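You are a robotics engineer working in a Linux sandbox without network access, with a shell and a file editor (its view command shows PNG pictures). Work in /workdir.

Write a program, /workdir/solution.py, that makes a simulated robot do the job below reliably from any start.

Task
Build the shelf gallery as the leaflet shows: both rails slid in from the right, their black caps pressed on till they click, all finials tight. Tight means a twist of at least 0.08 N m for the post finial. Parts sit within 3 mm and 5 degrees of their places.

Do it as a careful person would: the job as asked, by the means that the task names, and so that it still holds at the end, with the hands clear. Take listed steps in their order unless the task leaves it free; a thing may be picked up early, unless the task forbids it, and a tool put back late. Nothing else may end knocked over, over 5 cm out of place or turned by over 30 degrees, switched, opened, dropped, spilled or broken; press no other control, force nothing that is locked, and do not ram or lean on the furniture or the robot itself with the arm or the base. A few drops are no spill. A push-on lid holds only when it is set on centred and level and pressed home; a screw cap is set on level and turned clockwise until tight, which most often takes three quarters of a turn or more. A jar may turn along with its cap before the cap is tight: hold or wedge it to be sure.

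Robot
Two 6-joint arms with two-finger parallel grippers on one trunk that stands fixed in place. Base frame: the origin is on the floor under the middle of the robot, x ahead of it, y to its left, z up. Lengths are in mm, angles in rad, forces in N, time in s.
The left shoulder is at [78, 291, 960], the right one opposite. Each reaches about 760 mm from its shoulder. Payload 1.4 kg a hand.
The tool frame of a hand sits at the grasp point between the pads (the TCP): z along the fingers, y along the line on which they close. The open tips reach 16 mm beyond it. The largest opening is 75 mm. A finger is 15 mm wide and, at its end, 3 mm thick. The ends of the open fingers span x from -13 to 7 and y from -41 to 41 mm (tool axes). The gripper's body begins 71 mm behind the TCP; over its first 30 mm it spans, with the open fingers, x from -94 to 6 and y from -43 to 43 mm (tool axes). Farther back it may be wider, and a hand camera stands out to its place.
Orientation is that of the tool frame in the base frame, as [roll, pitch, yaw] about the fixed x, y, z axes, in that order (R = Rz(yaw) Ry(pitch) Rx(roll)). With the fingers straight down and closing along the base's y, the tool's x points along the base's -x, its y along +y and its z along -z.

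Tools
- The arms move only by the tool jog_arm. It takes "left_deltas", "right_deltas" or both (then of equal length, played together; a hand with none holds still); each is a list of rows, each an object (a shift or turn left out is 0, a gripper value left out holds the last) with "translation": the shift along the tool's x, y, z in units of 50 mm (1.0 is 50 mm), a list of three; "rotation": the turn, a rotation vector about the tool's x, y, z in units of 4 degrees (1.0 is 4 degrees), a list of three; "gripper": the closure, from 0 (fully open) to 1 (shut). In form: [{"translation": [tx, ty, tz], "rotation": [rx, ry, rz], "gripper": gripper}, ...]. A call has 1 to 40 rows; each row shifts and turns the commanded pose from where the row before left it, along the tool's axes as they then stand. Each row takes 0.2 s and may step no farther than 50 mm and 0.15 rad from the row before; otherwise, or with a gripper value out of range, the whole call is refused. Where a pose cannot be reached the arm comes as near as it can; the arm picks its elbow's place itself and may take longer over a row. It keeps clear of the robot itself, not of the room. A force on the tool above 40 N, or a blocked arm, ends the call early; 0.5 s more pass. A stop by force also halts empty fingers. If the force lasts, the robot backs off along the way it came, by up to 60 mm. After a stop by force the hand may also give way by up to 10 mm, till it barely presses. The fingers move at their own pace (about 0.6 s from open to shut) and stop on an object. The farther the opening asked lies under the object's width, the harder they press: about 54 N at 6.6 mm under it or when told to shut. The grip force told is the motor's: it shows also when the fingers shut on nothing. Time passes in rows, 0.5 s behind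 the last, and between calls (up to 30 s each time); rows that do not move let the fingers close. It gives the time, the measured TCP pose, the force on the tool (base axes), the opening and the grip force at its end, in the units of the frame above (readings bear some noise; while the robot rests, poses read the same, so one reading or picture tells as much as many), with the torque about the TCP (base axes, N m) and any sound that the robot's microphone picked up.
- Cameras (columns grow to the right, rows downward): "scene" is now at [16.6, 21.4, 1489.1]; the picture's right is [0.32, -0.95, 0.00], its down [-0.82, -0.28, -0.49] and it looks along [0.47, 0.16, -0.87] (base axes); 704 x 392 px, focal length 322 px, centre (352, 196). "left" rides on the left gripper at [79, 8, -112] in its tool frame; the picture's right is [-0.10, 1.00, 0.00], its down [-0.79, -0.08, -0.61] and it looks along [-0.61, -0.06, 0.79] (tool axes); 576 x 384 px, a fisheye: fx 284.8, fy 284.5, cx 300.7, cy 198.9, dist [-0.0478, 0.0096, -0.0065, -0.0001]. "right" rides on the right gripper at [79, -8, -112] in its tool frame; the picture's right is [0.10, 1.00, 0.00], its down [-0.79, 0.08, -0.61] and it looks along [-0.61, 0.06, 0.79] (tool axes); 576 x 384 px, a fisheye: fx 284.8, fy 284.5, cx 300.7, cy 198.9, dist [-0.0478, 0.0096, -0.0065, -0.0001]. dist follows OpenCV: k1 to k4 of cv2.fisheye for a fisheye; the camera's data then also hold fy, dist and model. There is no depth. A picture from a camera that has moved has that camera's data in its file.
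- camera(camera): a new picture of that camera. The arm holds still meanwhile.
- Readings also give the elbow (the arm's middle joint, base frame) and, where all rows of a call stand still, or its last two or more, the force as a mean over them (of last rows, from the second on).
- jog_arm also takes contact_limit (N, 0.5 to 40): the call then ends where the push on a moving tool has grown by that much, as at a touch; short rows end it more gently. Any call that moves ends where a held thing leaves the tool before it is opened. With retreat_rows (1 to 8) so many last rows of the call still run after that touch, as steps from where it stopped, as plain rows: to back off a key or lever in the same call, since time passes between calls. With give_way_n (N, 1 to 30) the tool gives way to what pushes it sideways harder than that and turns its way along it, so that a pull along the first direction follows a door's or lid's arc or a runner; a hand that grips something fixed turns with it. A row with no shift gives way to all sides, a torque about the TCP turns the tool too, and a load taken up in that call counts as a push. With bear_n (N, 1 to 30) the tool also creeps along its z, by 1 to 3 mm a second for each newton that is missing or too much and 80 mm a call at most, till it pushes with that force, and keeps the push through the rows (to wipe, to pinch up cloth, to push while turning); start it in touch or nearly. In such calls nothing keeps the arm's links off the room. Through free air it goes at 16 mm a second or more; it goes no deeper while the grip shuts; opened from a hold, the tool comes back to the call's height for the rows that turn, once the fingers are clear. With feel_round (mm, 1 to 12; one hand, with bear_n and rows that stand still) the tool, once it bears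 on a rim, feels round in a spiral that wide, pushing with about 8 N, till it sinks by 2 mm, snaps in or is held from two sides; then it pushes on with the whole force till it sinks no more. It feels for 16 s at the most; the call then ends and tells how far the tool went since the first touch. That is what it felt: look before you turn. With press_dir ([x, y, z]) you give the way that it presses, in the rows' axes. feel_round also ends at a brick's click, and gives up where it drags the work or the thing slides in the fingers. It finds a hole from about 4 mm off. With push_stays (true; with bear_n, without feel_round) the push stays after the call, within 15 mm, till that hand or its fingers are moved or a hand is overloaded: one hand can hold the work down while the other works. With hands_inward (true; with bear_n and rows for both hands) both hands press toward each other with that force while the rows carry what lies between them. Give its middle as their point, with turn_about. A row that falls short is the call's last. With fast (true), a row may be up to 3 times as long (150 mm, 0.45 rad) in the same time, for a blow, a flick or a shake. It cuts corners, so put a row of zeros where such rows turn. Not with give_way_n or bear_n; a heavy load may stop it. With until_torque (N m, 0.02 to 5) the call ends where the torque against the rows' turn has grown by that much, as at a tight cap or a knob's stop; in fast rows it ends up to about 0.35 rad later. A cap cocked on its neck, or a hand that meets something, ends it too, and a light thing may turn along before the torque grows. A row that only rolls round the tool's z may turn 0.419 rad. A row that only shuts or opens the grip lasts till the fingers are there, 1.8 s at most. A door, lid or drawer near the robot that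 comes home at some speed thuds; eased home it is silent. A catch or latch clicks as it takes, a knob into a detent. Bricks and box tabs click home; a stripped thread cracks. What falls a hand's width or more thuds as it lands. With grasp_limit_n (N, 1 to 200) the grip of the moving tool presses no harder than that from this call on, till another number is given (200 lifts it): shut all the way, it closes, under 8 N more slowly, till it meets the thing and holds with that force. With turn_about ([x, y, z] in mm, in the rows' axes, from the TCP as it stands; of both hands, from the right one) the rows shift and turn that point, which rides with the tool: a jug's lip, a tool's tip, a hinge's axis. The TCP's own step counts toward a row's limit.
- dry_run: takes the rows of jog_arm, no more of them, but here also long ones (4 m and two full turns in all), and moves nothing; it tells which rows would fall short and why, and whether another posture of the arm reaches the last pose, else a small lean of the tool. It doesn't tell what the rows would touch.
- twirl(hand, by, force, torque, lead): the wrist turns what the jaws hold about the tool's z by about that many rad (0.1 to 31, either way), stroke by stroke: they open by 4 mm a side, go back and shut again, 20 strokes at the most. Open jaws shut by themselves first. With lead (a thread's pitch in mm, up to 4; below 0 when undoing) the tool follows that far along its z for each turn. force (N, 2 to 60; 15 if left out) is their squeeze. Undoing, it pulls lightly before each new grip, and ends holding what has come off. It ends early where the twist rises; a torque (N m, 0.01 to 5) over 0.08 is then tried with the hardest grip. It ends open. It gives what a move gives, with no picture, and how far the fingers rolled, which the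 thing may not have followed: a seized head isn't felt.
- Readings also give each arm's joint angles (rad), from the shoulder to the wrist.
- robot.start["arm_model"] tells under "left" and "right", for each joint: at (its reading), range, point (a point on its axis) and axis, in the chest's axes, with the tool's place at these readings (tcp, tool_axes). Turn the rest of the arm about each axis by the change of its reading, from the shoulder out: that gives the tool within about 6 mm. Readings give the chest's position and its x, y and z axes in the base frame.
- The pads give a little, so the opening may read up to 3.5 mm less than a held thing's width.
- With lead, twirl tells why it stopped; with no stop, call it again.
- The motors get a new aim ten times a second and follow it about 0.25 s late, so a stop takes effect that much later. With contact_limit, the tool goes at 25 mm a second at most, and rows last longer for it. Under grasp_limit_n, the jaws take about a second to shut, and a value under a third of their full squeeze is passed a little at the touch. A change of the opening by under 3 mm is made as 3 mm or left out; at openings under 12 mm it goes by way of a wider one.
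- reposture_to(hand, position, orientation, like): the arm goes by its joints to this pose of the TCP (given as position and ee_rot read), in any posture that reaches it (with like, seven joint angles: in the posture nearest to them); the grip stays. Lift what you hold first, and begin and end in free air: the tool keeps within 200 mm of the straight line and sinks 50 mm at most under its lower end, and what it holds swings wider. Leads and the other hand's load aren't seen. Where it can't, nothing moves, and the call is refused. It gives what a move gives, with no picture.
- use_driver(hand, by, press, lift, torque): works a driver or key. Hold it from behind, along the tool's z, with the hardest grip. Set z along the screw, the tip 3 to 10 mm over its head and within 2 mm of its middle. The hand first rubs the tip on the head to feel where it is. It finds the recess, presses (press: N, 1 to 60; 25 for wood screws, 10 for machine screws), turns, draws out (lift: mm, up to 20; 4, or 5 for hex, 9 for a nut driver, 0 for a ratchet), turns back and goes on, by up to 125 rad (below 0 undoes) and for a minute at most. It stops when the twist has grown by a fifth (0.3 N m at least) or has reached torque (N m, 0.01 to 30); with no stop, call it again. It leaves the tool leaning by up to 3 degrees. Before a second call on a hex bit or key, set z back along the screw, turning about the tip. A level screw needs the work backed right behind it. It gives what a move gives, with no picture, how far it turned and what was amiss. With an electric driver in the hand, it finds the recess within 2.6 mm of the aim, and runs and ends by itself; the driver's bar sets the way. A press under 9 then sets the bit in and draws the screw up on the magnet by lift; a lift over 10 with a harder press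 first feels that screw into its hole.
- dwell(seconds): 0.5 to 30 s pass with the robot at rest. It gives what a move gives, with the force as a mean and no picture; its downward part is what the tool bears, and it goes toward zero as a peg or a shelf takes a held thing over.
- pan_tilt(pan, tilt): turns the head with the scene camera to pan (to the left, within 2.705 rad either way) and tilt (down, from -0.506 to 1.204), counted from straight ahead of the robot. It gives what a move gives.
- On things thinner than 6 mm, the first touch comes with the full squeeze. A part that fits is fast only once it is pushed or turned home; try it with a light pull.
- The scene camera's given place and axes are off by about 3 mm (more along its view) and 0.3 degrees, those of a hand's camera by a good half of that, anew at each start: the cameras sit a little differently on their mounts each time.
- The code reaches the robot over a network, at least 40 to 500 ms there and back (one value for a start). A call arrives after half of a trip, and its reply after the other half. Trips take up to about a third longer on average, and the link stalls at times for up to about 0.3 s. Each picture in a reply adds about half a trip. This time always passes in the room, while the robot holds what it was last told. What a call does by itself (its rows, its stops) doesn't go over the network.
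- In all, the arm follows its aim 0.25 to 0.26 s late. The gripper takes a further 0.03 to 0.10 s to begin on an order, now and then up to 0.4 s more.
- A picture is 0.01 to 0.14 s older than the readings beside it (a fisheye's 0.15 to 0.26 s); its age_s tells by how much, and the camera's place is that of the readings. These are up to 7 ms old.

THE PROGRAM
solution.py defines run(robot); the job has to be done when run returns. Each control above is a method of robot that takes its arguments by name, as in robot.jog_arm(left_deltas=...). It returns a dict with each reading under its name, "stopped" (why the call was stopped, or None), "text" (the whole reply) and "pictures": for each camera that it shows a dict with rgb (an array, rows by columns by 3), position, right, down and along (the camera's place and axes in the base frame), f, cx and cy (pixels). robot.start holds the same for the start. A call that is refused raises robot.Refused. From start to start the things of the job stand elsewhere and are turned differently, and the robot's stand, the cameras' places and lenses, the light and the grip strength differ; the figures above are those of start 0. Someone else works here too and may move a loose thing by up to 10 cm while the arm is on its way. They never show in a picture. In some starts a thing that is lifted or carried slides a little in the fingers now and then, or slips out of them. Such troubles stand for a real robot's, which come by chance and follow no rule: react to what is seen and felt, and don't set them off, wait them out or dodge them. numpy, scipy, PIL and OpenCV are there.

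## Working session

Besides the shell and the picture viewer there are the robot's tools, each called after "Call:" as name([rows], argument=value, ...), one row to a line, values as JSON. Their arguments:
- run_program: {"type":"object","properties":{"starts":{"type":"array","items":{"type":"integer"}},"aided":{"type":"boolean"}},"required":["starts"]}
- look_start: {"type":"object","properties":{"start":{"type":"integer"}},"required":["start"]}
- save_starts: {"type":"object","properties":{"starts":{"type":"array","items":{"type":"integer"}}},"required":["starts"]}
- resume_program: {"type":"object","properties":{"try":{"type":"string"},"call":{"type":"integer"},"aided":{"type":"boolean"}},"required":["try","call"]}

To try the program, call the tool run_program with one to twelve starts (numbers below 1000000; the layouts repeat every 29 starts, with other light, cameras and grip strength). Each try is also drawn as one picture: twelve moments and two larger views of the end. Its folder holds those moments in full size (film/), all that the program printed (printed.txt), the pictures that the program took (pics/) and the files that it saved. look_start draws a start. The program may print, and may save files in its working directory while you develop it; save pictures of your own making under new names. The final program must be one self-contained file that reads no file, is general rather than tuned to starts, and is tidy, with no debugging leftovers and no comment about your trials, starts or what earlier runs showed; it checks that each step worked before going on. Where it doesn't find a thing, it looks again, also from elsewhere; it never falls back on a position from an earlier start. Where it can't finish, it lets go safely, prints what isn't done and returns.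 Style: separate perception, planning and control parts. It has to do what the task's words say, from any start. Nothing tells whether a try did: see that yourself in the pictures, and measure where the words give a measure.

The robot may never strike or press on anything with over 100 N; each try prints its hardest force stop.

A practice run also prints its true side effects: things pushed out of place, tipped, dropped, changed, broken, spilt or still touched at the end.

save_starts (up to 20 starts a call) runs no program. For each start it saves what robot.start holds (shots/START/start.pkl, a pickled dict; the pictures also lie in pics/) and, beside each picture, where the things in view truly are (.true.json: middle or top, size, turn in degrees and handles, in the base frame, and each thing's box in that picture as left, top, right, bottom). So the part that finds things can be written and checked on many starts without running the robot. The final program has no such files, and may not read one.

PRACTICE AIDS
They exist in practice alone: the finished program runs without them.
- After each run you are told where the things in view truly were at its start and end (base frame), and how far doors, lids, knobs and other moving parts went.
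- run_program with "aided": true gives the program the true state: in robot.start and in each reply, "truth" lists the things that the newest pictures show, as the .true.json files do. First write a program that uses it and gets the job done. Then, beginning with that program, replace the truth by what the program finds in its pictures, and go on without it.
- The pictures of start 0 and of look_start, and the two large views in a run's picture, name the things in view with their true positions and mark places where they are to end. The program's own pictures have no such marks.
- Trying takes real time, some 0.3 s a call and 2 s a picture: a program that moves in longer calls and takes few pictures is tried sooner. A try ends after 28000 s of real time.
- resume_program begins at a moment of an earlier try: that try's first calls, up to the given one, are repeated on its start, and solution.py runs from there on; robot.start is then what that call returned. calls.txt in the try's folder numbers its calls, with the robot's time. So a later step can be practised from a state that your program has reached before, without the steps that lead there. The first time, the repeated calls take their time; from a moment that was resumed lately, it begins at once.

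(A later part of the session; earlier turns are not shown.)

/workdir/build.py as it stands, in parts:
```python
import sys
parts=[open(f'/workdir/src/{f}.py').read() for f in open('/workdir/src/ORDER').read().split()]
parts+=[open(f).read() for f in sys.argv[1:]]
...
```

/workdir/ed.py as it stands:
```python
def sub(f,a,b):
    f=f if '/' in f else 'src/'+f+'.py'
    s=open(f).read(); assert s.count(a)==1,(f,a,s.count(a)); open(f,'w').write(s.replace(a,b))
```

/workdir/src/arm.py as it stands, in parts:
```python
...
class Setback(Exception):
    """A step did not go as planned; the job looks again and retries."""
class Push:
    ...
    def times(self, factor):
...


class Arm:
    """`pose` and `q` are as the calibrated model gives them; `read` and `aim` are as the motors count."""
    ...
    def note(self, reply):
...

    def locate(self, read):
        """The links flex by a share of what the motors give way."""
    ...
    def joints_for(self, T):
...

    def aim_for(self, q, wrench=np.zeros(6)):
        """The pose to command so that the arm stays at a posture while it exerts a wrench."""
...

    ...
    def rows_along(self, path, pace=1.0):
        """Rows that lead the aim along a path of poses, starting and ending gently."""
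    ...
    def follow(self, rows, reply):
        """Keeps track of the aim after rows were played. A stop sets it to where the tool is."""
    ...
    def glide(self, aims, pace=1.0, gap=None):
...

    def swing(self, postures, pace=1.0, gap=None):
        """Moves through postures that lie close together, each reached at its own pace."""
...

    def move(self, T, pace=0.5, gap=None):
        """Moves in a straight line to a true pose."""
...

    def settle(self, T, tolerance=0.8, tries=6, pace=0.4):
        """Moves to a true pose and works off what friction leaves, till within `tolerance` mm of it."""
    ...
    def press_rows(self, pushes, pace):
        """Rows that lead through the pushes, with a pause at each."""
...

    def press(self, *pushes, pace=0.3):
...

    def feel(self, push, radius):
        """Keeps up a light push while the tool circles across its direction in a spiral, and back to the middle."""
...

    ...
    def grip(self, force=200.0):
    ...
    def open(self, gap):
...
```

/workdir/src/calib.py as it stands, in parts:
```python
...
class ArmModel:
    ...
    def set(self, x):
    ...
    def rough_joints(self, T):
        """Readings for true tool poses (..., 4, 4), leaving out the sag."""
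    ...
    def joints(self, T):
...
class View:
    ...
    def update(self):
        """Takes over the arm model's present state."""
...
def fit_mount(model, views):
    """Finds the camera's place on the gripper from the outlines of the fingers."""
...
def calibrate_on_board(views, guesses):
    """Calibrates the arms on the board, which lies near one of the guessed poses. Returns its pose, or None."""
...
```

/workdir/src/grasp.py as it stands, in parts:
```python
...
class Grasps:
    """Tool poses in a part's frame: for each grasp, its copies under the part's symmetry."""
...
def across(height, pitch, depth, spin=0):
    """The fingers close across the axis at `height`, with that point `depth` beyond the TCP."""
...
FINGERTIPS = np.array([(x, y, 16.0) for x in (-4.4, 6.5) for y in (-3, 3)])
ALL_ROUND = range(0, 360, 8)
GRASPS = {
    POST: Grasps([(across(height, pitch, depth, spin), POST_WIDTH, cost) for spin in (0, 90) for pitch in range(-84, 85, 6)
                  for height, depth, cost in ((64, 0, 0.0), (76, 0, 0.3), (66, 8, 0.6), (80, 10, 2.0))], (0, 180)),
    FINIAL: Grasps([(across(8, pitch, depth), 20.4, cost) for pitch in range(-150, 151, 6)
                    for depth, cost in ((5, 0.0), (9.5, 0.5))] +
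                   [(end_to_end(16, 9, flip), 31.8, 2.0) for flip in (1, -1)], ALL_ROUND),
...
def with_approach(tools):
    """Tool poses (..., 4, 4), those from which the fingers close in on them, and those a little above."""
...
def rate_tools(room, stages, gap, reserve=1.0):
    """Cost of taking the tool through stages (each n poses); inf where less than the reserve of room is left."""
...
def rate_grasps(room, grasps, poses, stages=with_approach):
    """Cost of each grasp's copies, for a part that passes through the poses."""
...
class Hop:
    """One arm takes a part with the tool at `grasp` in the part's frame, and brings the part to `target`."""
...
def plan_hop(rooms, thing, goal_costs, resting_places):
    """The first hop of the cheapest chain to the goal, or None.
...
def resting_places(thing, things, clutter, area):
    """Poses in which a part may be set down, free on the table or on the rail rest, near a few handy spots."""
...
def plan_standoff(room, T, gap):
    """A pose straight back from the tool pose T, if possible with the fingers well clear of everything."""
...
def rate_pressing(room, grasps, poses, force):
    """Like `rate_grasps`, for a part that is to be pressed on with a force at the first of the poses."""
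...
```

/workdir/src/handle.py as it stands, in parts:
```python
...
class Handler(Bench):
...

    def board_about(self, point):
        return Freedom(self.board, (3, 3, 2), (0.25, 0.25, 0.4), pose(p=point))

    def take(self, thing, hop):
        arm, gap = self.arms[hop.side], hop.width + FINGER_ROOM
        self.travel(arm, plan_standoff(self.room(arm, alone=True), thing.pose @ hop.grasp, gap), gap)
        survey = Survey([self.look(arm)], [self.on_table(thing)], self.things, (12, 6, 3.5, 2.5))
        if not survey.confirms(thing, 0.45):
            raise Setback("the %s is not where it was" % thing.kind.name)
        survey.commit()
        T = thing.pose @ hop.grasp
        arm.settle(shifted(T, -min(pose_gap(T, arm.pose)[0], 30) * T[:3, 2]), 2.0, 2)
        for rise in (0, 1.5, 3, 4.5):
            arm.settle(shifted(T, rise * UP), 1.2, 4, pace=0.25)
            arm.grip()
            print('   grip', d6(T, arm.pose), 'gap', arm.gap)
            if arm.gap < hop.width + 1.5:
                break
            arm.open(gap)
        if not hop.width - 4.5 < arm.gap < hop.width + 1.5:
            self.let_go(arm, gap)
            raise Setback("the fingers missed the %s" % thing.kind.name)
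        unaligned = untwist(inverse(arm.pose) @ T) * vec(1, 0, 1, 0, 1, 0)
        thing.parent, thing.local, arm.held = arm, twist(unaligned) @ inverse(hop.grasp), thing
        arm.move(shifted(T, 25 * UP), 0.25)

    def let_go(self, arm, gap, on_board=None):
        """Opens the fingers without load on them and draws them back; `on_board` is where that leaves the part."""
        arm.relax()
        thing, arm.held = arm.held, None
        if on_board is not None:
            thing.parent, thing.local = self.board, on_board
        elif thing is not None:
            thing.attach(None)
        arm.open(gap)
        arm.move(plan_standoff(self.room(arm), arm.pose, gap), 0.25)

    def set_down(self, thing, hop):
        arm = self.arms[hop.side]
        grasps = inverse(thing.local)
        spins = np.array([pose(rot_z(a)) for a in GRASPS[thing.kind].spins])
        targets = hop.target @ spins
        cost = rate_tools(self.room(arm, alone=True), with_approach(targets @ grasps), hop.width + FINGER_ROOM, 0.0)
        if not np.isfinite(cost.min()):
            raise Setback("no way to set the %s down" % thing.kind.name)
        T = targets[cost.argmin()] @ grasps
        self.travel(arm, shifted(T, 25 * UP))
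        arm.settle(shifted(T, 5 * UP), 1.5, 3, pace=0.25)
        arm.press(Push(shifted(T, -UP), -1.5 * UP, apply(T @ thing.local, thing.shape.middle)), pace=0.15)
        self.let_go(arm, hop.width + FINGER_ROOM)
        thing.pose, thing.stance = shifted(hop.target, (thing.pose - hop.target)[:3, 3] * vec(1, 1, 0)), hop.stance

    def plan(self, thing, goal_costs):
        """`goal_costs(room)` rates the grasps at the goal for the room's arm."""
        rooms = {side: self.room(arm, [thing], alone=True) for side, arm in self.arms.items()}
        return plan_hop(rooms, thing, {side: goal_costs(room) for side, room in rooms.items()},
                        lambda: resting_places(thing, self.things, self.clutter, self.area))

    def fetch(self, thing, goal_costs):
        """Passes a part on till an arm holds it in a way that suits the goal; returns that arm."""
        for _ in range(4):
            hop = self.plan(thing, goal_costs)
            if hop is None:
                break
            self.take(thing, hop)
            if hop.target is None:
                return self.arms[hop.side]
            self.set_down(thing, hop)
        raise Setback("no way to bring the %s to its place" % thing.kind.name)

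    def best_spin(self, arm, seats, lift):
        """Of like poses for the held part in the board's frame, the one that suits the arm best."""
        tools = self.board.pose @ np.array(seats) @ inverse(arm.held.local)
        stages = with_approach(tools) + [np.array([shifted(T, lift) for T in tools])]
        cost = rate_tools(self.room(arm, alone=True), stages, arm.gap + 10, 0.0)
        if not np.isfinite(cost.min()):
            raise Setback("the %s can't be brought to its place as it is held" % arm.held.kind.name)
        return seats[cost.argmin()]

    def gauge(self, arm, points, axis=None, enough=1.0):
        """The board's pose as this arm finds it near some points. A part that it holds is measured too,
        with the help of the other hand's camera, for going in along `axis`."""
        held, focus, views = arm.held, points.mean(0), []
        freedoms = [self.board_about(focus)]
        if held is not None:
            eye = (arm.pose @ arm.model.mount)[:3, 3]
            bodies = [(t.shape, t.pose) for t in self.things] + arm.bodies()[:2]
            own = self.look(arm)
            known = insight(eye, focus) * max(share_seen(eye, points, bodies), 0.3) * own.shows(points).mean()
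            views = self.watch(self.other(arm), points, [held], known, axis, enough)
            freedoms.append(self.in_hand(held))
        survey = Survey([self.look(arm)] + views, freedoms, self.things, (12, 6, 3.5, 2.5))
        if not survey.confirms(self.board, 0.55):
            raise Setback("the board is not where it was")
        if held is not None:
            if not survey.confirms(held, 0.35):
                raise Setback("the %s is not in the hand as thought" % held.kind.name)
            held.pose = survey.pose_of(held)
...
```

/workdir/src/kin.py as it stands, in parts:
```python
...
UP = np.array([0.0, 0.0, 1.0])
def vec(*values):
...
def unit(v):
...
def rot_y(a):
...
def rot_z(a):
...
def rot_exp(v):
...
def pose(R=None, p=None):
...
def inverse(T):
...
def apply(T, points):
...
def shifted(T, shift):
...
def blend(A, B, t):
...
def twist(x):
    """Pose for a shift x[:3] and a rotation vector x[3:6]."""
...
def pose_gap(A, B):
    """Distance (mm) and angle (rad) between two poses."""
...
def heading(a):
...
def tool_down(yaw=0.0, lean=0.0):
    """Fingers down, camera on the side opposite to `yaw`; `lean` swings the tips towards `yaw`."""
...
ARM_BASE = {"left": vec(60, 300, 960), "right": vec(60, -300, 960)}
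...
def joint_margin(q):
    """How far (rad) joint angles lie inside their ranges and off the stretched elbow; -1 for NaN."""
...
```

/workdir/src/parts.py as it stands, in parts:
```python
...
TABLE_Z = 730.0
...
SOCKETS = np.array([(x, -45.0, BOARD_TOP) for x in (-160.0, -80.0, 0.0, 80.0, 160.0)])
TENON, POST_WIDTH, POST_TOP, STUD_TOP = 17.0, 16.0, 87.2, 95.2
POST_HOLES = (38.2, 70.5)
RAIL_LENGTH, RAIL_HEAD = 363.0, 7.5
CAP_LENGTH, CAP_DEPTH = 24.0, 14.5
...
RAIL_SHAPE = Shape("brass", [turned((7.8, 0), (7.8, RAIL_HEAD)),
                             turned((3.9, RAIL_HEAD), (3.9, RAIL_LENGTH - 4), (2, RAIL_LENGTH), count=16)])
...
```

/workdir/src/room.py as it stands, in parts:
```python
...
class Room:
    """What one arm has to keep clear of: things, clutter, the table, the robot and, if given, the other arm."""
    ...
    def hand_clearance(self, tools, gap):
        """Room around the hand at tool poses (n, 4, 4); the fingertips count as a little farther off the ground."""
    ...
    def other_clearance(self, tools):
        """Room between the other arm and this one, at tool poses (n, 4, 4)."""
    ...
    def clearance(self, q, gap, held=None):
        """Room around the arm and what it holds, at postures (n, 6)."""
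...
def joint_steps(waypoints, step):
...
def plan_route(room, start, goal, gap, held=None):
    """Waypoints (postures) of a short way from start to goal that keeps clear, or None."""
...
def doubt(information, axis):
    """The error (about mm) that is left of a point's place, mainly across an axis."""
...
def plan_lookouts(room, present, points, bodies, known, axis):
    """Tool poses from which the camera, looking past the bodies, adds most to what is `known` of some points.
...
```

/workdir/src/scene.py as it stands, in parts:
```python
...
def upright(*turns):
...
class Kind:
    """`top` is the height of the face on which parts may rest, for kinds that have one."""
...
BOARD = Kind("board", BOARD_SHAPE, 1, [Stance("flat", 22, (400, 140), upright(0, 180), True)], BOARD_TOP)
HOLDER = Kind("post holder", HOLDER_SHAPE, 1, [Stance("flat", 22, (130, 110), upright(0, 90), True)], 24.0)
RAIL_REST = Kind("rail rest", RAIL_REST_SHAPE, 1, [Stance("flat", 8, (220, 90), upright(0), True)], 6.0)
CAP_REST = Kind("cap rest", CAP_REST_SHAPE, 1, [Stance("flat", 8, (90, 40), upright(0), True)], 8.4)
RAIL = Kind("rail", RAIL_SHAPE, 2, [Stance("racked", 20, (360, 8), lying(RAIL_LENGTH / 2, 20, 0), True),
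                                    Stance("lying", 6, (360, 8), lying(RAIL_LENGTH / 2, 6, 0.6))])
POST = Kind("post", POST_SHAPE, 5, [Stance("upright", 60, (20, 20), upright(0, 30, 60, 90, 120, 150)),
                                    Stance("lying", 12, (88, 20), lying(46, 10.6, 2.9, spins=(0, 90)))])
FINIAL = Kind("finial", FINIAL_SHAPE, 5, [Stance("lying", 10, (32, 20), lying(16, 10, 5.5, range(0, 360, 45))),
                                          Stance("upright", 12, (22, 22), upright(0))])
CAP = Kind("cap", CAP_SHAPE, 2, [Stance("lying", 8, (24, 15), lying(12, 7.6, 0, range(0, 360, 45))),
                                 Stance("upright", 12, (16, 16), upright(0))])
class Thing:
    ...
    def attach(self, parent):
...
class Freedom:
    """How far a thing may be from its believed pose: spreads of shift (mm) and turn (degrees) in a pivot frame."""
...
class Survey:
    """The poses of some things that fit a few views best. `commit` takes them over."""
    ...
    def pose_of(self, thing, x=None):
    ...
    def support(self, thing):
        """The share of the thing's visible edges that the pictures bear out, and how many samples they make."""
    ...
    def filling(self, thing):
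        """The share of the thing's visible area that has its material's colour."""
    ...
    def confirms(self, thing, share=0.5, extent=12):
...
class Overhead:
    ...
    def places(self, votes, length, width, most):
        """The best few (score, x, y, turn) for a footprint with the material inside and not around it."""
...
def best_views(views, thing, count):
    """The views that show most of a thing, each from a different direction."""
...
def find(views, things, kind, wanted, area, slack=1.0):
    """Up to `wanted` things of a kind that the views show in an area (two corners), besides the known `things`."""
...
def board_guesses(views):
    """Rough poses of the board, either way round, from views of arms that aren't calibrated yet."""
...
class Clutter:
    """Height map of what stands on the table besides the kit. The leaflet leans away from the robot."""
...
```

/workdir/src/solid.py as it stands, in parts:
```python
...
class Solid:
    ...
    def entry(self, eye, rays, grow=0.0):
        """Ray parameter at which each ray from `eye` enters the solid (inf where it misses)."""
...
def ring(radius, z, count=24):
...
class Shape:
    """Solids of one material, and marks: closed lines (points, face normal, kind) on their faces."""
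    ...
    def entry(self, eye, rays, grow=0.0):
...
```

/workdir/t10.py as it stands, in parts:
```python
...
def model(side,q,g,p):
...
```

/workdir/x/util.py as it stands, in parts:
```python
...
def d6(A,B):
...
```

```bash
cd /workdir && cp -r src src_bak1 && python - <<'EOF'
from ed import sub
sub('kin','import itertools\n','import contextlib\nimport itertools\n')
sub('parts','CAP_LENGTH, CAP_DEPTH = 24.0, 14.5\n','''CAP_LENGTH, CAP_DEPTH = 24.0, 14.5
FINIAL_WIDTH, THREAD_LENGTH, THREAD_PITCH = 20.4, 6.0, 1.0
''')
sub('parts','CAP_SHAPE = ','HEAD_SHAPE = Shape("brass", RAIL_SHAPE.solids[:1])\nCAP_SHAPE = ')
sub('scene','''

class Thing:
    """A part or fixture. It rests in a stance, or rides with its `parent`: the board, or an arm."""
''','''HEAD = Kind("rail's head", HEAD_SHAPE, 2, [])


class Thing:
    """A part or fixture. It rests in a stance, or rides with its `parent`: the board, or an arm.
    `seat` is the place on the board in which it sits, or into which it is going."""
''')
sub('scene','self.parent, self.local = None, T\n','self.parent, self.local, self.seat = None, T, None\n')
sub('scene','''

# ----------------------------------------------------------------------------
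# Perception: finding things in overhead maps''','''

class Seat:
    """A part's place in the board's frame. The part comes out of it along `way`."""

    def __init__(self, name, kind, T):
        self.name, self.kind, self.pose = name, kind, T
        self.way = T[:3, 2] * (-1 if kind is RAIL else 1)

    def at(self, out, spin=0.0):
        return shifted(self.pose, out * self.way) @ pose(rot_z(spin))

    def out(self, local):
        return (local - self.pose)[:3, 3] @ self.way


POST_SEATS = [Seat("post %d" % (k + 1), POST, pose(p=socket - UP * TENON)) for k, socket in enumerate(SOCKETS)]
FINIAL_SEATS = [Seat("finial %d" % (k + 1), FINIAL, seat.at(POST_TOP)) for k, seat in enumerate(POST_SEATS)]
RAIL_SEATS = [Seat(name + " rail", RAIL, pose(rot_y(-math.pi / 2), SOCKETS[-1] + vec(POST_WIDTH / 2 + RAIL_HEAD, 0, z - TENON)))
              for name, z in zip(("lower", "upper"), POST_HOLES)]
CAP_SEATS = [Seat("cap of the " + seat.name, CAP, seat.at(CAP_DEPTH - RAIL_LENGTH)) for seat in RAIL_SEATS]


def board_about(board, point):
    return Freedom(board, (3, 3, 2), (0.25, 0.25, 0.4), pose(p=point))


def sight_in_seat(views, things, part, outs):
    """How far a part stands out of its seat, searched for from each of `outs`; None if it isn't there."""
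    board, seat, found = part.parent, part.seat, [(LIKELY, None)]
    for out in outs:
        probe = Thing(HEAD if part.kind is RAIL else part.kind, seat.at(out))
        probe.parent = board
        freedoms = [board_about(board, probe.middle), Freedom(probe, (0.8, 0.8, 4), (0.7, 0.7, 2.5), probe.pose)]
        survey = Survey(views, freedoms, [t for t in things if t is not part], (10, 6, 3.5, 2.5))
        share, extent = survey.support(probe)
        if extent > 6 and survey.confirms(board):
            merit = share * min(survey.filling(probe) / 0.6, 1.0)
            found.append((merit, seat.out(inverse(survey.pose_of(board)) @ survey.pose_of(probe))))
    return max(found, key=lambda entry: entry[0])[1]


# ----------------------------------------------------------------------------
# Perception: finding things in overhead maps''')
sub('scene','''SURE, LIKELY = 0.62, 0.45


''','')
sub('scene','''# ----------------------------------------------------------------------------
class Stance:''','''# ----------------------------------------------------------------------------
SURE, LIKELY = 0.62, 0.45


class Stance:''')
sub('scene','''def table_area(views):''','''def refind_board(views, things, board):
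    """Follows the board, with what is fitted to it, to where the views show it. Returns whether they do."""
    was, found = board.pose, []
    moved = [T for T in board_guesses(views) if T[:3, 0] @ was[:3, 0] > 0]
    for board.pose in [was] + moved:
        survey = Survey(best_views(views, board, 6), [Freedom(board, (10, 10, 1), (0.1, 0.1, 3))], things, (20, 10, 5, 2.5), 6.0)
        found.append((survey.support(board)[0], survey.pose_of(board)))
    share, T = max(found, key=lambda entry: entry[0])
    board.pose = pose(rot_z(math.atan2(T[1, 0], T[0, 0])), vec(T[0, 3], T[1, 3], TABLE_Z)) if share > LIKELY else was
    return share > LIKELY


def table_area(views):''')
sub('grasp','''FINGER_ROOM = 16.0''','''TURNING = Grasps([(over_post(pitch), FINIAL_WIDTH, 0.0) for pitch in range(-60, 79, 6)], ALL_ROUND)
FINGER_ROOM = 16.0''')
sub('grasp','(across(8, pitch, depth), 20.4, cost)','(across(8, pitch, depth), FINIAL_WIDTH, cost)')
sub('grasp','''def end_to_end(''','''def over_post(pitch):
    """Across a finial, with the fingertips just clear of the post under it."""
    T = across(0, pitch, 9.5)
    return shifted(T, UP * (3.5 - apply(T, FINGERTIPS)[:, 2].min()))


def end_to_end(''')
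sub('grasp','''def plan_prod(''','''def plan_stroke(rooms, seat):
    """The longest easy clockwise stroke round a finial at the pose `seat`: a side, and tool poses in the seat's frame."""
    best = 1.0, None, None
    for side, room in rooms.items():
        for tools, cost in zip(TURNING.tools, rate_grasps(room, TURNING, [seat])):
            for first in np.flatnonzero(np.isfinite(cost)):
                order = (first - np.arange(len(cost))) % len(cost)
                worth = np.cumsum(1 - cost[order] / 4.5)
                if worth.max() > best[0]:
                    best = worth.max(), side, tools[order[:worth.argmax() + 1]]
    return best[1:]


def plan_prod(''')
sub('arm','''class Push:''','''class Astray(Setback):
    """Something is not where it was believed to be."""


class Push:''')
sub('arm','''    """A step did not go as planned; the job looks again and retries."""''','''    """A step did not go as planned."""''')
sub('arm','self.table_tint, self.held = None, None\n','self.table_tint, self.held, self.snaps = None, None, 0\n')
sub('arm','''    def jog(self, rows, **options):
        """Plays rows; a stop is a setback."""
        for k in range(0, len(rows), self.MAX_ROWS):
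            part = rows[k:k + self.MAX_ROWS]
            reply = self.robot.jog_arm(**{self.side + "_deltas": part}, **options)
            self.follow(part, reply)
            if reply["stopped"]:
                raise Setback(reply["stopped"])
''','''    def empty(self):
        return self.gap < 3.0

    def play(self, rows, **options):
        """Plays rows; returns why they were stopped, or None."""
        for k in range(0, len(rows), self.MAX_ROWS):
            part = rows[k:k + self.MAX_ROWS]
            self.follow(part, self.robot.jog_arm(**{self.side + "_deltas": part}, **options))
            if self.reply["stopped"]:
                return self.reply["stopped"]
        return None

    def jog(self, rows, **options):
        """Plays rows; a stop, or the loss of the part in the hand, is a setback."""
        stop = self.play(rows, **options)
        if self.held is not None and self.empty():
            raise Astray("the %s slipped out of the fingers" % self.held.kind.name)
        if stop:
            raise Setback(stop)
''')
sub('arm','''            self.aim, self.bias = None, np.zeros(6)
        self.note(reply)''','''            self.aim, self.bias = None, np.zeros(6)
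        self.snaps += "snap" in str(reply.get("heard"))
        self.note(reply)''')
sub('arm','''    def relax(self):''','''    def turn(self, pushes, torque):
        """Goes through the pushes; returns whether that ended early, at a torque (N m) against the turn."""
        aims = [self.aim_for(self.joints_for(push.tool), push.wrench) for push in pushes]
        stop = self.play(self.rows_along([self.aim] + aims) + [{}], until_torque=torque)
        if stop and "torque grew" not in stop:
            raise Setback(stop)
        return bool(stop)

    def relax(self):''')
EOF
cat > src/bench.py <<'EOF'


# ----------------------------------------------------------------------------
# Control: both arms at the table, looking and travelling
# ----------------------------------------------------------------------------
def stand(x, y, z, yaw, lean):
    return pose(tool_down(math.radians(yaw), math.radians(lean)), vec(x, y, z))


PARKING = {"left": stand(260, 470, 990, 35, 5), "right": stand(260, -470, 990, -35, 5)}
LOOKOUTS = {"left": [stand(*p) for p in ((330, 200, 930, -15, 25), (300, 80, 900, -10, 0), (450, 130, 890, -50, 20),
                                         (540, 250, 900, -60, 40), (590, 400, 900, 0, 45), (480, 360, 890, 50, 15),
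                                         (420, 570, 900, 20, 30), (290, 480, 900, 45, 0), (270, 320, 900, -5, 0))],
            "right": [stand(*p) for p in ((350, -80, 930, 25, 25), (300, -110, 900, 10, 0), (440, 0, 890, 60, 30),
                                          (540, -130, 900, 60, 40), (590, -230, 900, 0, 45), (470, -150, 890, -35, 15),
                                          (430, -360, 900, 70, 30), (380, -330, 900, 5, 15))]}


class Bench:
    """The arms, and what is known of the things on the table. `fast` holds the seats that are finished."""

    def __init__(self, robot):
        self.robot = robot
        self.arms = {side: Arm(robot, side) for side in ARM_BASE}
        self.things, self.board, self.area, self.clutter = [], None, None, None
        self.fast, self.tours = set(), 0

    def other(self, arm):
        return self.arms["left" if arm.side == "right" else "right"]

    @staticmethod
    def sweep(arm, T):
        """Moves between poses that are high over the table."""
        arm.swing(joint_steps([arm.q, arm.joints_for(T)], 0.05)[1:])

    def tour(self, arm):
        """Views from all round the table; each further tour takes them from somewhat other places."""
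        views, sway = [], self.tours * 2.4
        for T in LOOKOUTS[arm.side]:
            if self.tours:
                T = pose(rot_z(0.3 * math.sin(sway)) @ T[:3, :3], T[:3, 3] + 25 * heading(sway) + 15 * UP)
            if joint_margin(arm.model.joints(T)) > 0.03 or not self.tours:
                if self.board is None:
                    self.sweep(arm, T)
                    views.append(arm.look())
                elif self.try_travel(arm, T, arm.OPEN):
                    views.append(self.look(arm))
        return views

    def calibrate(self):
        """Finds the board, and on it the errors of both arms. Returns the views taken."""
        views = []
        for arm in self.arms.values():
            self.sweep(self.other(arm), PARKING[self.other(arm).side])
            own = self.tour(arm)
            fit_mount(arm.model, own[:4])
            arm.model.calibrated = True
            views += own
        self.tours += 1
        for view in views:
            view.update()
        board = calibrate_on_board(views, board_guesses(views))
        if board is None:
            raise Astray("the board is not to be seen")
        for arm in self.arms.values():
            arm.locate(arm.read)
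        self.board, self.area = Thing(BOARD, board, BOARD.stances[0]), table_area(views)
        self.things = [self.board]
        return views

    def review(self):
        """Finds the board again, checks the parts on it that aren't fast and forgets the loose ones. Returns the views."""
        views = []
        for arm in self.arms.values():
            if arm.held is None:
                self.park(self.other(arm))
                views += self.tour(arm)
        self.tours += 1
        if not views or not refind_board(views, self.things, self.board):
            raise Astray("the board is not to be seen")
        for part in self.things:
            if part.parent is self.board and part.seat not in self.fast:
                self.place(part, sight_in_seat(best_views(views, part, 4), self.things, part, self.outs_for(part)))
        self.things = [self.board] + [t for t in self.things if t.parent is not None]
        return views

    def survey(self):
        """Looks over the table with the hand cameras and finds the kit."""
        views = self.calibrate() if self.board is None else self.review()
        for kind in (HOLDER, RAIL_REST, CAP_REST, RAIL, POST, FINIAL, CAP):
            wanted = kind.count - sum(t.kind is kind for t in self.things)
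            self.things += find(views, self.things, kind, wanted, self.area) if wanted else []
        self.clutter = self.clutter or Clutter(views, self.things, self.area)

    @staticmethod
    def outs_for(part):
        """From where to search for a part along its seat's axis."""
        out = part.seat.out(part.local)
        return {max(round(out + d), 0) for d in ((-16, -8, 0, 8, 16) if part.kind is RAIL else (-4, 0, 4))}

    def place(self, part, out):
        """Notes how far a part stands out of its seat; None means that it isn't there."""
        if out is None:
            part.attach(None)
            part.seat = None
        else:
            part.parent, part.local = self.board, part.seat.at(out)

    def room(self, arm, without=(), alone=False):
        things = [t for t in self.things if t not in without and t is not arm.held]
        return Room(arm.model, things, self.clutter, None if alone else self.other(arm))

    def try_travel(self, arm, T, gap=None):
        """Brings the tool to T if there is a clear route; an empty hand changes its opening to `gap` on the way."""
        goal, widest, room = arm.joints_for(T), max(arm.gap, gap or 0), self.room(arm)
        route = plan_route(room, arm.q, goal, widest, arm.held) if room.other_clearance(T[None])[0] > 10 else None
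        if route is not None:
            path = joint_steps([arm.q] + route, 0.03)
            clear = minimum_filter1d(room.clearance(path, widest, arm.held), 5)
            arm.swing(path[1:], np.clip(clear / 70, 0.2, 1.0 if arm.held is None else 0.7)[1:], gap)
        return route is not None

    def travel(self, arm, T, gap=None):
        """Brings the tool to T; an idle arm that is in the way is parked first."""
        other = self.other(arm)
        if not self.try_travel(arm, T, gap):
            if other.held is None and not self.parked(other):
                self.try_travel(other, PARKING[other.side])
            if not self.try_travel(arm, T, gap):
                raise Setback("no clear way for the %s arm" % arm.side)

    def parked(self, arm):
        return pose_gap(arm.pose, PARKING[arm.side])[0] < 50

    def park(self, arm):
        if not self.parked(arm):
            self.travel(arm, PARKING[arm.side])

    def make_way(self, arm, tools):
        """Parks the other arm if it is near any of the tool poses that this one is about to pass."""
        if self.room(arm).other_clearance(np.array(tools)).min() < 20:
            self.park(self.other(arm))

    def press_both(self, pushes):
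        """Takes both arms to their pushes at once."""
        rows = {arm: arm.press_rows([push], 0.4) for arm, push in pushes.items()}
        count = max(map(len, rows.values()))
        rows = {arm: own + [{}] * (count - len(own)) for arm, own in rows.items()}
        reply = self.robot.jog_arm(**{arm.side + "_deltas": own for arm, own in rows.items()})
        for arm, own in rows.items():
            arm.follow(own, reply)
        if reply["stopped"]:
            raise Setback(reply["stopped"])

    def look(self, arm):
        return arm.look(self.other(arm).bodies())

    def watch(self, arm, points, without=(), known=np.zeros((3, 3)), axis=np.zeros(3), enough=1.0):
        """Views of some points, for which the arm finds itself lookouts till their place is known well enough."""
        bodies = [(t.shape, t.pose) for t in self.things if t not in without] + self.other(arm).bodies()
        views = []
        while len(views) < 2 and doubt(known, axis) > enough:
            for T, then in plan_lookouts(self.room(arm), arm.pose, points, bodies, known, axis):
                if doubt(then, axis) < 0.8 * doubt(known, axis) and self.try_travel(arm, T, arm.OPEN):
                    views.append(self.look(arm))
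                    known = then
                    break
            else:
                break
        return views

    def inspect(self, arm, part):
        """How far a part stands out of its seat, as this arm sees it from close by."""
        way = self.board.pose[:3, :3] @ part.seat.way
        points = apply(part.pose, ring(6, {POST: 50, RAIL: 4}.get(part.kind, 12), 4))
        views = self.watch(arm, points, [part], 20 * (np.eye(3) - np.outer(way, way)), enough=1.1)
        out = sight_in_seat(views or [self.look(arm)], self.things, part, self.outs_for(part))
        if out is None:
            raise Astray("the %s is not to be seen in its place" % part.seat.name)
        self.place(part, out)
        return out
EOF
python - <<'EOF'
import sys; sys.path.insert(0,'/workdir')
from ed import sub
import os; os.chdir('/workdir')
s=open('src/handle.py').read()
a=s.index('    def board_about'); b=s.index('    def take')
s=s[:a]+s[b:]
s=s.replace('self.board_about(focus)','board_about(self.board, focus)')
s=s.replace('raise Setback("the %s is not where it was"','raise Astray("the %s is not where it was"').replace('raise Setback("the fingers missed','raise Astray("the fingers missed').replace('raise Setback("the board is not where','raise Astray("the board is not where')
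s=s.replace('''        thing.parent, thing.local, arm.held = arm, twist(unaligned) @ inverse(hop.grasp), thing
        arm.move(shifted(T, 25 * UP), 0.25)
''','''        way = UP if thing.seat is None else self.board.pose[:3, :3] @ thing.seat.way
        thing.parent, thing.local, thing.seat, arm.held = arm, twist(unaligned) @ inverse(hop.grasp), None, thing
        arm.move(shifted(T, 25 * way), 0.25)
''')
a=s.index('    def let_go'); b=s.index('    def set_down')
s=s[:a]+'''    def let_go(self, arm, gap, out=None):
        """Opens the fingers without load on them and draws them back; a part is left so far `out` of its seat."""
        arm.relax()
        thing, arm.held = arm.held, None
        if thing is not None:
            self.place(thing, out)
        arm.open(gap)
        arm.move(plan_standoff(self.room(arm), arm.pose, gap), 0.25)

'''+s[b:]
a=s.index('    def plan(self'); b=s.index('    def gauge')
s=s[:a]+'''    def plan(self, thing, goal_costs):
        rooms = {side: self.room(arm, [thing], alone=True) for side, arm in self.arms.items()}
        return plan_hop(rooms, thing, goal_costs, lambda: resting_places(thing, self.things, self.clutter, self.area))

    def seated(self, seat):
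        return next((t for t in self.things if t.seat is seat and t.parent is self.board), None)

    def fetch(self, seat, rate):
        """Passes a part on till an arm holds it in a way that suits the seat; returns that arm.

        `rate(room)` gives the costs of the grasps at the seat for the room's arm."""
        for arm in self.arms.values():
            if arm.held is not None:
                return arm
        parts = [self.seated(seat)] if self.seated(seat) else [t for t in self.things if t.kind is seat.kind and t.parent is None]
        if not parts:
            raise Astray("no loose %s is to be seen" % seat.kind.name)
        goal_costs = {side: rate(self.room(arm, parts[:1] * bool(parts[0].seat), alone=True)) for side, arm in self.arms.items()}
        for _ in range(4):
            hops = [(hop, part) for part in parts for hop in [self.plan(part, goal_costs)] if hop is not None]
            if not hops:
                break
            hop, part = min(hops, key=lambda entry: entry[0].cost)
            self.take(part, hop)
            if hop.target is None:
                return self.arms[hop.side]
            self.set_down(part, hop)
            parts = [part]
        raise Astray("no way to bring a %s to its place" % seat.kind.name)

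    def best_spin(self, arm, seat, spins, outs):
        """Of like turns of the held part about its axis, the one that suits the arm best while it goes into the seat."""
        stages = [self.board.pose @ np.array([seat.at(out, a) for a in spins]) @ inverse(arm.held.local) for out in outs]
        cost = rate_tools(self.room(arm, alone=True), with_approach(stages[0]) + stages[1:], arm.gap + 10, 0.0)
        if not np.isfinite(cost.min()):
            raise Setback("the %s can't be brought to its place as it is held" % arm.held.kind.name)
        return spins[cost.argmin()]

    @contextlib.contextmanager
    def entering(self, arm, seat):
        """While the held part goes into a seat; after a setback it is taken out again."""
        part, begun, way = arm.held, arm.pose, self.board.pose[:3, :3] @ seat.way
        part.seat = seat
        try:
            yield
        except Setback:
            if arm.held is part and not arm.empty():
                arm.relax()
                arm.move(shifted(arm.pose, way * ((begun - arm.pose)[:3, 3] @ way + 10)), 0.2)
                part.seat = None
            raise

'''+s[b:]
open('src/handle.py','w').write(s)
EOF
cat > src/fitting.py <<'EOF'


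# ----------------------------------------------------------------------------
# Control: fitting each kind of part
# ----------------------------------------------------------------------------
CAP_FORCES = (6, 11, 14, 17, 20, 23)
FINIAL_GRIP, FINIAL_TWIST = 35.0, 0.14
SEATED = 2.0


class Fitter(Handler):
    """A `frame` is the board's pose as one arm finds it."""

    def fit_post(self, seat):
        """The tenon's corner goes in first, is drawn into the socket's corner, and the post is then set upright."""
        frame, post = self.board.pose, self.seated(seat)
        if post is not None and seat.out(post.local) < SEATED:
            return
        arm = self.fetch(seat, lambda room: rate_grasps(room, GRASPS[POST], [frame @ seat.pose]))
        post, home = arm.held, seat.at(0, self.best_spin(arm, seat, (0, math.pi), (0, 40)))

        def tool(corner, tilt, inset, height):
            R = rot_exp(np.cross(UP, unit(corner)) * math.radians(tilt))
            return frame @ home @ pose(R, corner * (6.1 - inset) + UP * (TENON + height) - R @ corner * 5.7) @ inverse(post.local)

        corners = vec((1, 1, 0), (1, -1, 0), (-1, 1, 0), (-1, -1, 0))
        stages = [np.array([tool(c, 8, 3.5, height) for c in corners]) for height in (0, 25)]
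        corner = corners[rate_tools(self.room(arm, alone=True), stages, arm.gap, 0.0).argmin()]
        self.travel(arm, tool(corner, 8, 3.5, 25))
        arm.settle(tool(corner, 8, 3.5, 9), 1.5, 2, pace=0.25)
        frame = self.gauge(arm, apply(frame @ home, [UP * (TENON + h) for h in (2, 14, 35)]), UP, 1.4)
        inward, foot = (frame @ home)[:3, :3] @ unit(corner), apply(frame @ home, UP * TENON)
        with self.entering(arm, seat):
            arm.settle(tool(corner, 8, 3.5, 3), 1.0, 4)
            arm.press(Push(tool(corner, 8, 3.5, -1), -3 * UP, foot), Push(tool(corner, 8, 0, -3), 3 * inward - 3 * UP, foot),
                      Push(tool(corner, 0, 0.4, -8), inward - 3 * UP, foot), Push(tool(corner, 0, 0.4, -TENON), -10 * UP, foot))
            print('   post', d6(frame @ home, post.pose))
            if seat.out(inverse(frame) @ post.pose) > 9:
                raise Setback("the post did not go into its socket")
        self.let_go(arm, POST_WIDTH + FINGER_ROOM, 0.0)
        if self.inspect(arm, post) > SEATED:
            raise Setback("the post stands proud of its socket")

    def fit_rail(self, seat):
        """A hand threads the rail through the first posts, lets go, and pushes it home by its head."""
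        arm = self.nearest_arm(seat) if self.seated(seat) else self.thread_rail(seat)
        rail = self.seated(seat)
        for _ in range(3):
            out = self.inspect(arm, rail)
            if out < SEATED:
                return
            arm, pushes = self.poise(self.arms.values(), rail, [out] + [d for d in (179, 99, 19) if d < out - 10] + [0], 6.0)
            for push, left in zip(pushes[1:], [d for d in (179, 99, 19) if d < out - 10] + [0]):
                self.slide(arm, push.tool)
                self.place(rail, left)
            arm.press(pushes[-1].times(4))
            self.withdraw(arm, pushes[-1])
        raise Setback("the rail does not go home")

    def nearest_arm(self, seat):
        at = (self.board.pose @ seat.pose)[:3, 3]
        return min(self.arms.values(), key=lambda arm: np.linalg.norm(at - ARM_BASE[arm.side]))

    def thread_rail(self, seat):
        frame, before_post = self.board.pose, RAIL_LENGTH - RAIL_HEAD
        stages = (before_post + 10, 205)
        arm = self.fetch(seat, lambda room: rate_grasps(room, GRASPS[RAIL], [frame @ seat.at(out) for out in stages]))
        rail, spin = arm.held, self.best_spin(arm, seat, np.radians(ALL_ROUND), stages)

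        def tool(out):
            return frame @ seat.at(out, spin) @ inverse(rail.local)

        self.travel(arm, tool(before_post + 30))
        arm.settle(tool(before_post + 14), 1.5, 2, pace=0.25)
        frame = self.gauge(arm, apply(frame @ seat.pose, [UP * (RAIL_HEAD - d) for d in (2, 14, 40)]), frame[:3, 0])
        outs = np.arange(110.0, 215.0, 3.0)
        tools = np.array([tool(out) for out in outs])
        free = (self.room(arm, alone=True).hand_clearance(tools, 26.0) > 8) & (joint_margin(arm.model.rough_joints(tools)) > 0.03)
        last = outs[free.argmax()] if free.any() else outs[-1]
        self.make_way(arm, [tool(out) for out in np.linspace(before_post, last, 6)])
        with self.entering(arm, seat):
            arm.settle(tool(before_post + 4), 1.0, 4)
            for out in [before_post - d for d in (16, 96, 176) if before_post - d > last] + [last]:
                self.slide(arm, tool(out))
        self.let_go(arm, 26.0, seat.out(inverse(frame) @ rail.pose))
        return arm

    def slide(self, arm, T):
        """Pushes a rail in a straight line till the tool is at T; where it sticks, feels round for the way on."""
        way = unit(T[:3, 3] - arm.pose[:3, 3])
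        steps = np.linspace(0, 1, int(pose_gap(arm.pose, T)[0] / 25) + 2)[1:]
        arm.glide([arm.aim_for(arm.joints_for(blend(arm.pose, T, t)), Push(T, 0.4 * way).wrench) for t in steps], 0.25)
        if (T - arm.pose)[:3, 3] @ way > 9:
            print('   slide', d6(T, arm.pose), 'lag %.1f' % ((T - arm.pose)[:3, 3] @ way), arm.force)
            arm.feel(Push(shifted(T, -8 * way), way), 6.0)
            arm.press(Push(T, way))
        if (T - arm.pose)[:3, 3] @ way > 9:
            raise Astray("the rail does not slide")

    def poise(self, arms, rail, outs, force):
        """Brings the shut fingertips of one of the arms behind a rail's head.

        Returns that arm, and pushes of 1 N on the head with the rail so far out."""
        way = self.board.pose[:3, :3] @ -rail.seat.way
        heads = [(self.board.pose @ rail.seat.at(out))[:3, 3] - UP * out / 80 for out in [outs[0] + 12] + outs]
        plans = [(*plan_prod(self.room(arm, [rail], alone=True), heads, way, force), arm) for arm in arms]
        cost, tools, arm = min(plans, key=lambda plan: plan[0])
        if not np.isfinite(cost):
            raise Setback("no way to push on the rail's head")
        self.make_way(arm, tools)
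        self.travel(arm, plan_standoff(self.room(arm, alone=True), tools[0], 0.0), 0.0)
        believed = self.board.pose
        local = self.gauge(arm, np.array(heads[1:2])) @ inverse(believed)
        arm.settle(local @ tools[0], 1.0, 4, pace=0.25)
        return arm, [Push(local @ T, way, apply(local, head)) for T, head in zip(tools[1:], heads[1:])]

    def withdraw(self, arm, push):
        arm.relax()
        arm.move(shifted(arm.pose, -12 * push.wrench[:3]), 0.3)
        arm.move(plan_standoff(self.room(arm), arm.pose, arm.gap), 0.3)

    def fit_cap(self, seat):
        """One hand slips the cap over the rail's tip and presses till it snaps, while the other backs the rail's head."""
        frame, rail = self.board.pose, self.seated(RAIL_SEATS[CAP_SEATS.index(seat)])
        way, stages = frame[:3, :3] @ seat.way, (0, CAP_DEPTH + 20)
        arm = self.fetch(seat, lambda room: rate_pressing(room, GRASPS[CAP], [frame @ seat.at(out) for out in stages],
                                                          -CAP_FORCES[2] * way))
        cap, spin = arm.held, self.best_spin(arm, seat, np.radians(ALL_ROUND), stages)

        def tool(out):
            return frame @ seat.at(out, spin) @ inverse(cap.local)

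        def over_tip():
            return seat.out(inverse(frame) @ cap.pose) < CAP_DEPTH - 5

        self.travel(arm, tool(CAP_DEPTH + 20))
        arm.settle(tool(CAP_DEPTH + 9), 1.5, 2, pace=0.25)
        frame = self.gauge(arm, apply(frame @ seat.pose, np.vstack([ring(3, CAP_DEPTH + d, 3) for d in (1, 8)])), way)
        backer, (backing,) = self.poise([self.other(arm)], rail, [0], CAP_FORCES[2])
        backer.press(backing.times(3))
        with self.entering(arm, seat):
            arm.settle(tool(CAP_DEPTH + 3), 0.6, 6)
            arm.press(Push(tool(6), -0.3 * way), pace=0.1)
            print('   slipped on', d6(tool(0), arm.pose), over_tip(), 'backing', d6(backing.tool, backer.pose))
            if not over_tip():
                arm.feel(Push(tool(CAP_DEPTH - 3), -way), 5.0)
                arm.press(Push(tool(3), -way))
            if not over_tip():
                raise Setback("the cap does not go over the rail's tip")
            self.squeeze(arm, Push(tool(0), -way, apply(frame @ seat.pose, UP * CAP_DEPTH)), backing)
        self.let_go(arm, 30.0, 0.0)
        self.fast.add(seat)
        self.withdraw(backer, backing)

    def squeeze(self, arm, pressing, backing):
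        """Presses ever harder, against the other hand, till a snap is heard."""
        backer, snaps = self.other(arm), arm.snaps
        for force in CAP_FORCES:
            self.press_both({backer: backing.times(force + 3), arm: pressing.times(force)})
            print('   pressed', force, d6(pressing.tool, arm.pose)[:3], d6(backing.tool, backer.pose)[:3])
            if arm.snaps > snaps or pose_gap(backer.pose, backing.tool)[0] > 10:
                break
        for share in (0.6, 0.3, 0):
            self.press_both({backer: backing.times(share * force + 3), arm: pressing.times(share * force)})
        if arm.snaps == snaps:
            raise Setback("the cap did not snap on")

    def fit_finial(self, seat):
        """The finial is set on its stud, screwed down in strokes, and tried again once it is seen to be down."""
        if self.seated(seat) is None:
            self.set_on_stud(seat)
        finial, post = self.seated(seat), self.seated(POST_SEATS[FINIAL_SEATS.index(seat)])
        rooms = {side: self.room(arm, [finial, post], alone=True) for side, arm in self.arms.items()}
        side, stroke = plan_stroke(rooms, self.board.pose @ seat.pose)
        if side is None:
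            raise Setback("no way to turn the finial")
        arm = self.arms[side]
        print('   stroke', side, 8 * len(stroke) - 8, 'lean %.0f' % math.degrees(math.acos(-stroke[0][2, 2])))
        self.screw(arm, finial, stroke)
        if self.inspect(arm, finial) > SEATED:
            raise Setback("the finial is not down on its post")

    def set_on_stud(self, seat):
        frame, stages = self.board.pose, (THREAD_LENGTH, 35)
        arm = self.fetch(seat, lambda room: rate_grasps(room, GRASPS[FINIAL], [frame @ seat.at(THREAD_LENGTH)]))
        finial, spin = arm.held, self.best_spin(arm, seat, np.radians(ALL_ROUND), stages)

        def tool(out):
            return frame @ seat.at(out, spin) @ inverse(finial.local)

        self.travel(arm, tool(35))
        arm.settle(tool(15), 1.5, 2, pace=0.25)
        points = apply(frame @ seat.pose, np.vstack([ring(5, h, 3) for h in (7, 14)]))
        frame = self.gauge(arm, points, UP)
        with self.entering(arm, seat):
            for attempt in range(3):
                arm.settle(tool(11), 0.7, 5)
                bearing = Push(tool(THREAD_LENGTH - 1), -1.5 * UP, points.mean(0))
                arm.press(bearing, pace=0.15)
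                if attempt:
                    arm.feel(bearing, 4.0)
                frame = self.gauge(arm, points, UP)
                off = (inverse(frame @ seat.pose) @ finial.pose)[:3, 3]
                print('   set on', off)
                if np.hypot(*off[:2]) < 1.6 and off[2] < THREAD_LENGTH + 1.6:
                    break
                arm.move(shifted(arm.pose, 5 * UP), 0.25)
            else:
                raise Setback("the finial does not go over its stud")
        self.let_go(arm, FINIAL_WIDTH + FINGER_ROOM, THREAD_LENGTH)

    def screw(self, arm, finial, stroke):
        """Turns a finial till two strokes in a row have ended at the twist that counts as tight."""
        seat, gap = finial.seat, FINIAL_WIDTH + FINGER_ROOM
        tools = self.board.pose @ seat.pose @ stroke
        self.make_way(arm, tools)
        self.travel(arm, plan_standoff(self.room(arm, alone=True), tools[0], gap), gap)
        centre = self.gauge(arm, apply(self.board.pose @ seat.pose, [10 * UP])) @ seat.pose
        tools, axis = centre @ stroke, apply(centre, 10 * UP)
        step = pose_gap(tools[0], tools[1])[1] / (2 * math.pi)
        turns, needed, stops = 0.0, max(seat.out(finial.local), 0) / THREAD_PITCH, 0
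        while stops < 2:
            if turns > needed + 4:
                raise Astray("the finial does not get tight")
            arm.settle(tools[0], 1.0, 4, pace=0.25)
            before = d6(tools[0], arm.pose)[:3]
            arm.grip(FINIAL_GRIP if turns < needed + 2 else 200.0)
            if abs(arm.gap - FINIAL_WIDTH) > 3.5:
                raise Astray("the fingers missed the finial")
            after = d6(tools[0], arm.pose)[:3]
            stopped = arm.turn([Push(T, -1.5 * UP * (turns < 1), axis) for T in tools[1:]], FINIAL_TWIST)
            reached = np.argmin([pose_gap(T, arm.pose)[1] for T in tools])
            turns, stops = turns + max(reached, 2) * step, (stops + 1) * stopped
            if stopped or turns < 0.7: print('   turned %.2f' % turns, stopped, before, after, d6(tools[reached], arm.pose)[:3], arm.gap)
            arm.relax()
            arm.open(gap)
            if stops < 2:
                arm.glide([arm.aim_for(arm.joints_for(T)) for T in tools[reached::-1]])
        self.place(finial, 0.0)
        arm.move(plan_standoff(self.room(arm), arm.pose, gap), 0.25)
EOF
cat > src/job.py <<'EOF'


# ----------------------------------------------------------------------------
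# The job: the leaflet's steps in their order, and getting over setbacks
# ----------------------------------------------------------------------------
class Job(Fitter):
    TRIES = 6

    def steps(self):
        """Posts and finials go on from the end that is harder to reach."""
        def reach(seat):
            return min(np.linalg.norm((self.board.pose @ seat.pose)[:3, 3] - base) for base in ARM_BASE.values())

        order = -1 if self.board is not None and reach(POST_SEATS[-1]) > reach(POST_SEATS[0]) else 1
        return POST_SEATS[::order] + [RAIL_SEATS[0], CAP_SEATS[0], RAIL_SEATS[1], CAP_SEATS[1]] + FINIAL_SEATS[::order]

    def finish(self, seat):
        """Works at a seat, looking again where something is astray, till its part is fast. Returns whether it is."""
        fit = {POST: self.fit_post, RAIL: self.fit_rail, CAP: self.fit_cap, FINIAL: self.fit_finial}[seat.kind]
        self.fast.discard(seat)
        trouble = None
        for tried in range(self.TRIES):
            try:
                if trouble is not None:
                    self.recover(trouble, tried)
                if seat not in self.fast:
                    fit(seat)
                self.fast.add(seat)
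                return True
            except (Setback, self.robot.Refused) as setback:
                print("%s: %s" % (seat.name, setback))
                trouble = setback
        return False

    def clear(self, arm):
        """Takes the load off a hand; an empty one is drawn back from what it touches."""
        if arm.held is not None and arm.empty():
            part, arm.held = arm.held, None
            self.place(part, None if part.seat is None else max(part.seat.out(inverse(self.board.pose) @ part.pose), 0))
        arm.relax()
        if arm.held is None:
            if not arm.empty():
                arm.open(min(arm.gap + FINGER_ROOM, arm.OPEN))
            if self.room(arm).hand_clearance(arm.pose[None], arm.gap)[0] < 15:
                arm.move(plan_standoff(self.room(arm), arm.pose, arm.gap), 0.25)

    def put_down(self, arm):
        """Lays the part in the hand on a free spot."""
        part, room = arm.held, self.room(arm, alone=True)
        for T, stance in resting_places(part, self.things, self.clutter, self.area):
            with contextlib.suppress(Setback):
                return self.set_down(part, Hop(arm.side, None, arm.gap, T, stance, 0.0))

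    def recover(self, trouble, tried):
        """Frees the hands. A part in the hand gets a second go before it is put down and taken anew."""
        for arm in self.arms.values():
            self.clear(arm)
        holders = [arm for arm in self.arms.values() if arm.held is not None]
        if holders and tried % 2 == 0:
            self.put_down(holders[0])
        if isinstance(trouble, Astray) or tried > 1:
            self.survey()

    def work(self):
        for _ in range(3):
            with contextlib.suppress(Setback):
                self.survey()
                break
        if self.clutter is not None and all(self.finish(seat) for seat in self.steps()):
            for seat in RAIL_SEATS:
                self.finish(seat)

    def stand_back(self):
        for arm in self.arms.values():
            with contextlib.suppress(Setback, self.robot.Refused):
                self.clear(arm)
                if arm.held is not None:
                    self.put_down(arm)
        for arm in self.arms.values():
            with contextlib.suppress(Setback, self.robot.Refused):
                self.park(arm)


def run(robot):
    job = Job(robot)
    job.work()
    if job.clutter is not None:
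        job.stand_back()
    missing = [seat.name for seat in job.steps() if seat not in job.fast]
    print("Not done: " + ", ".join(missing) if missing else "The shelf gallery is built.")
EOF
python - <<'EOF'
import os; os.chdir('/workdir')
import sys; sys.path.insert(0,'.')
from ed import sub
sub('grasp','''    """Tool poses with the shut fingertips behind each of the points, to push along `way`, or None."""''','''    """A cost, and tool poses with the shut fingertips behind each of the points, to push along `way`."""''')
sub('grasp','''    return [tools[cost.argmin()] for tools in stages] if usable.any() else None''','''    return cost.min(), [tools[cost.argmin()] for tools in stages]''')
EOF
cat src/ORDER; cat build.py
```

```text
kin cam solid edges parts calib scene room grasp arm bench handle fitting
import sys
parts=[open(f'/workdir/src/{f}.py').read() for f in open('/workdir/src/ORDER').read().split()]
parts+=[open(f).read() for f in sys.argv[1:]]
src=''.join(parts); compile(src,'solution.py','exec')
open('/workdir/solution.py','w').write(src); print(src.count('\n'),'lines')
```

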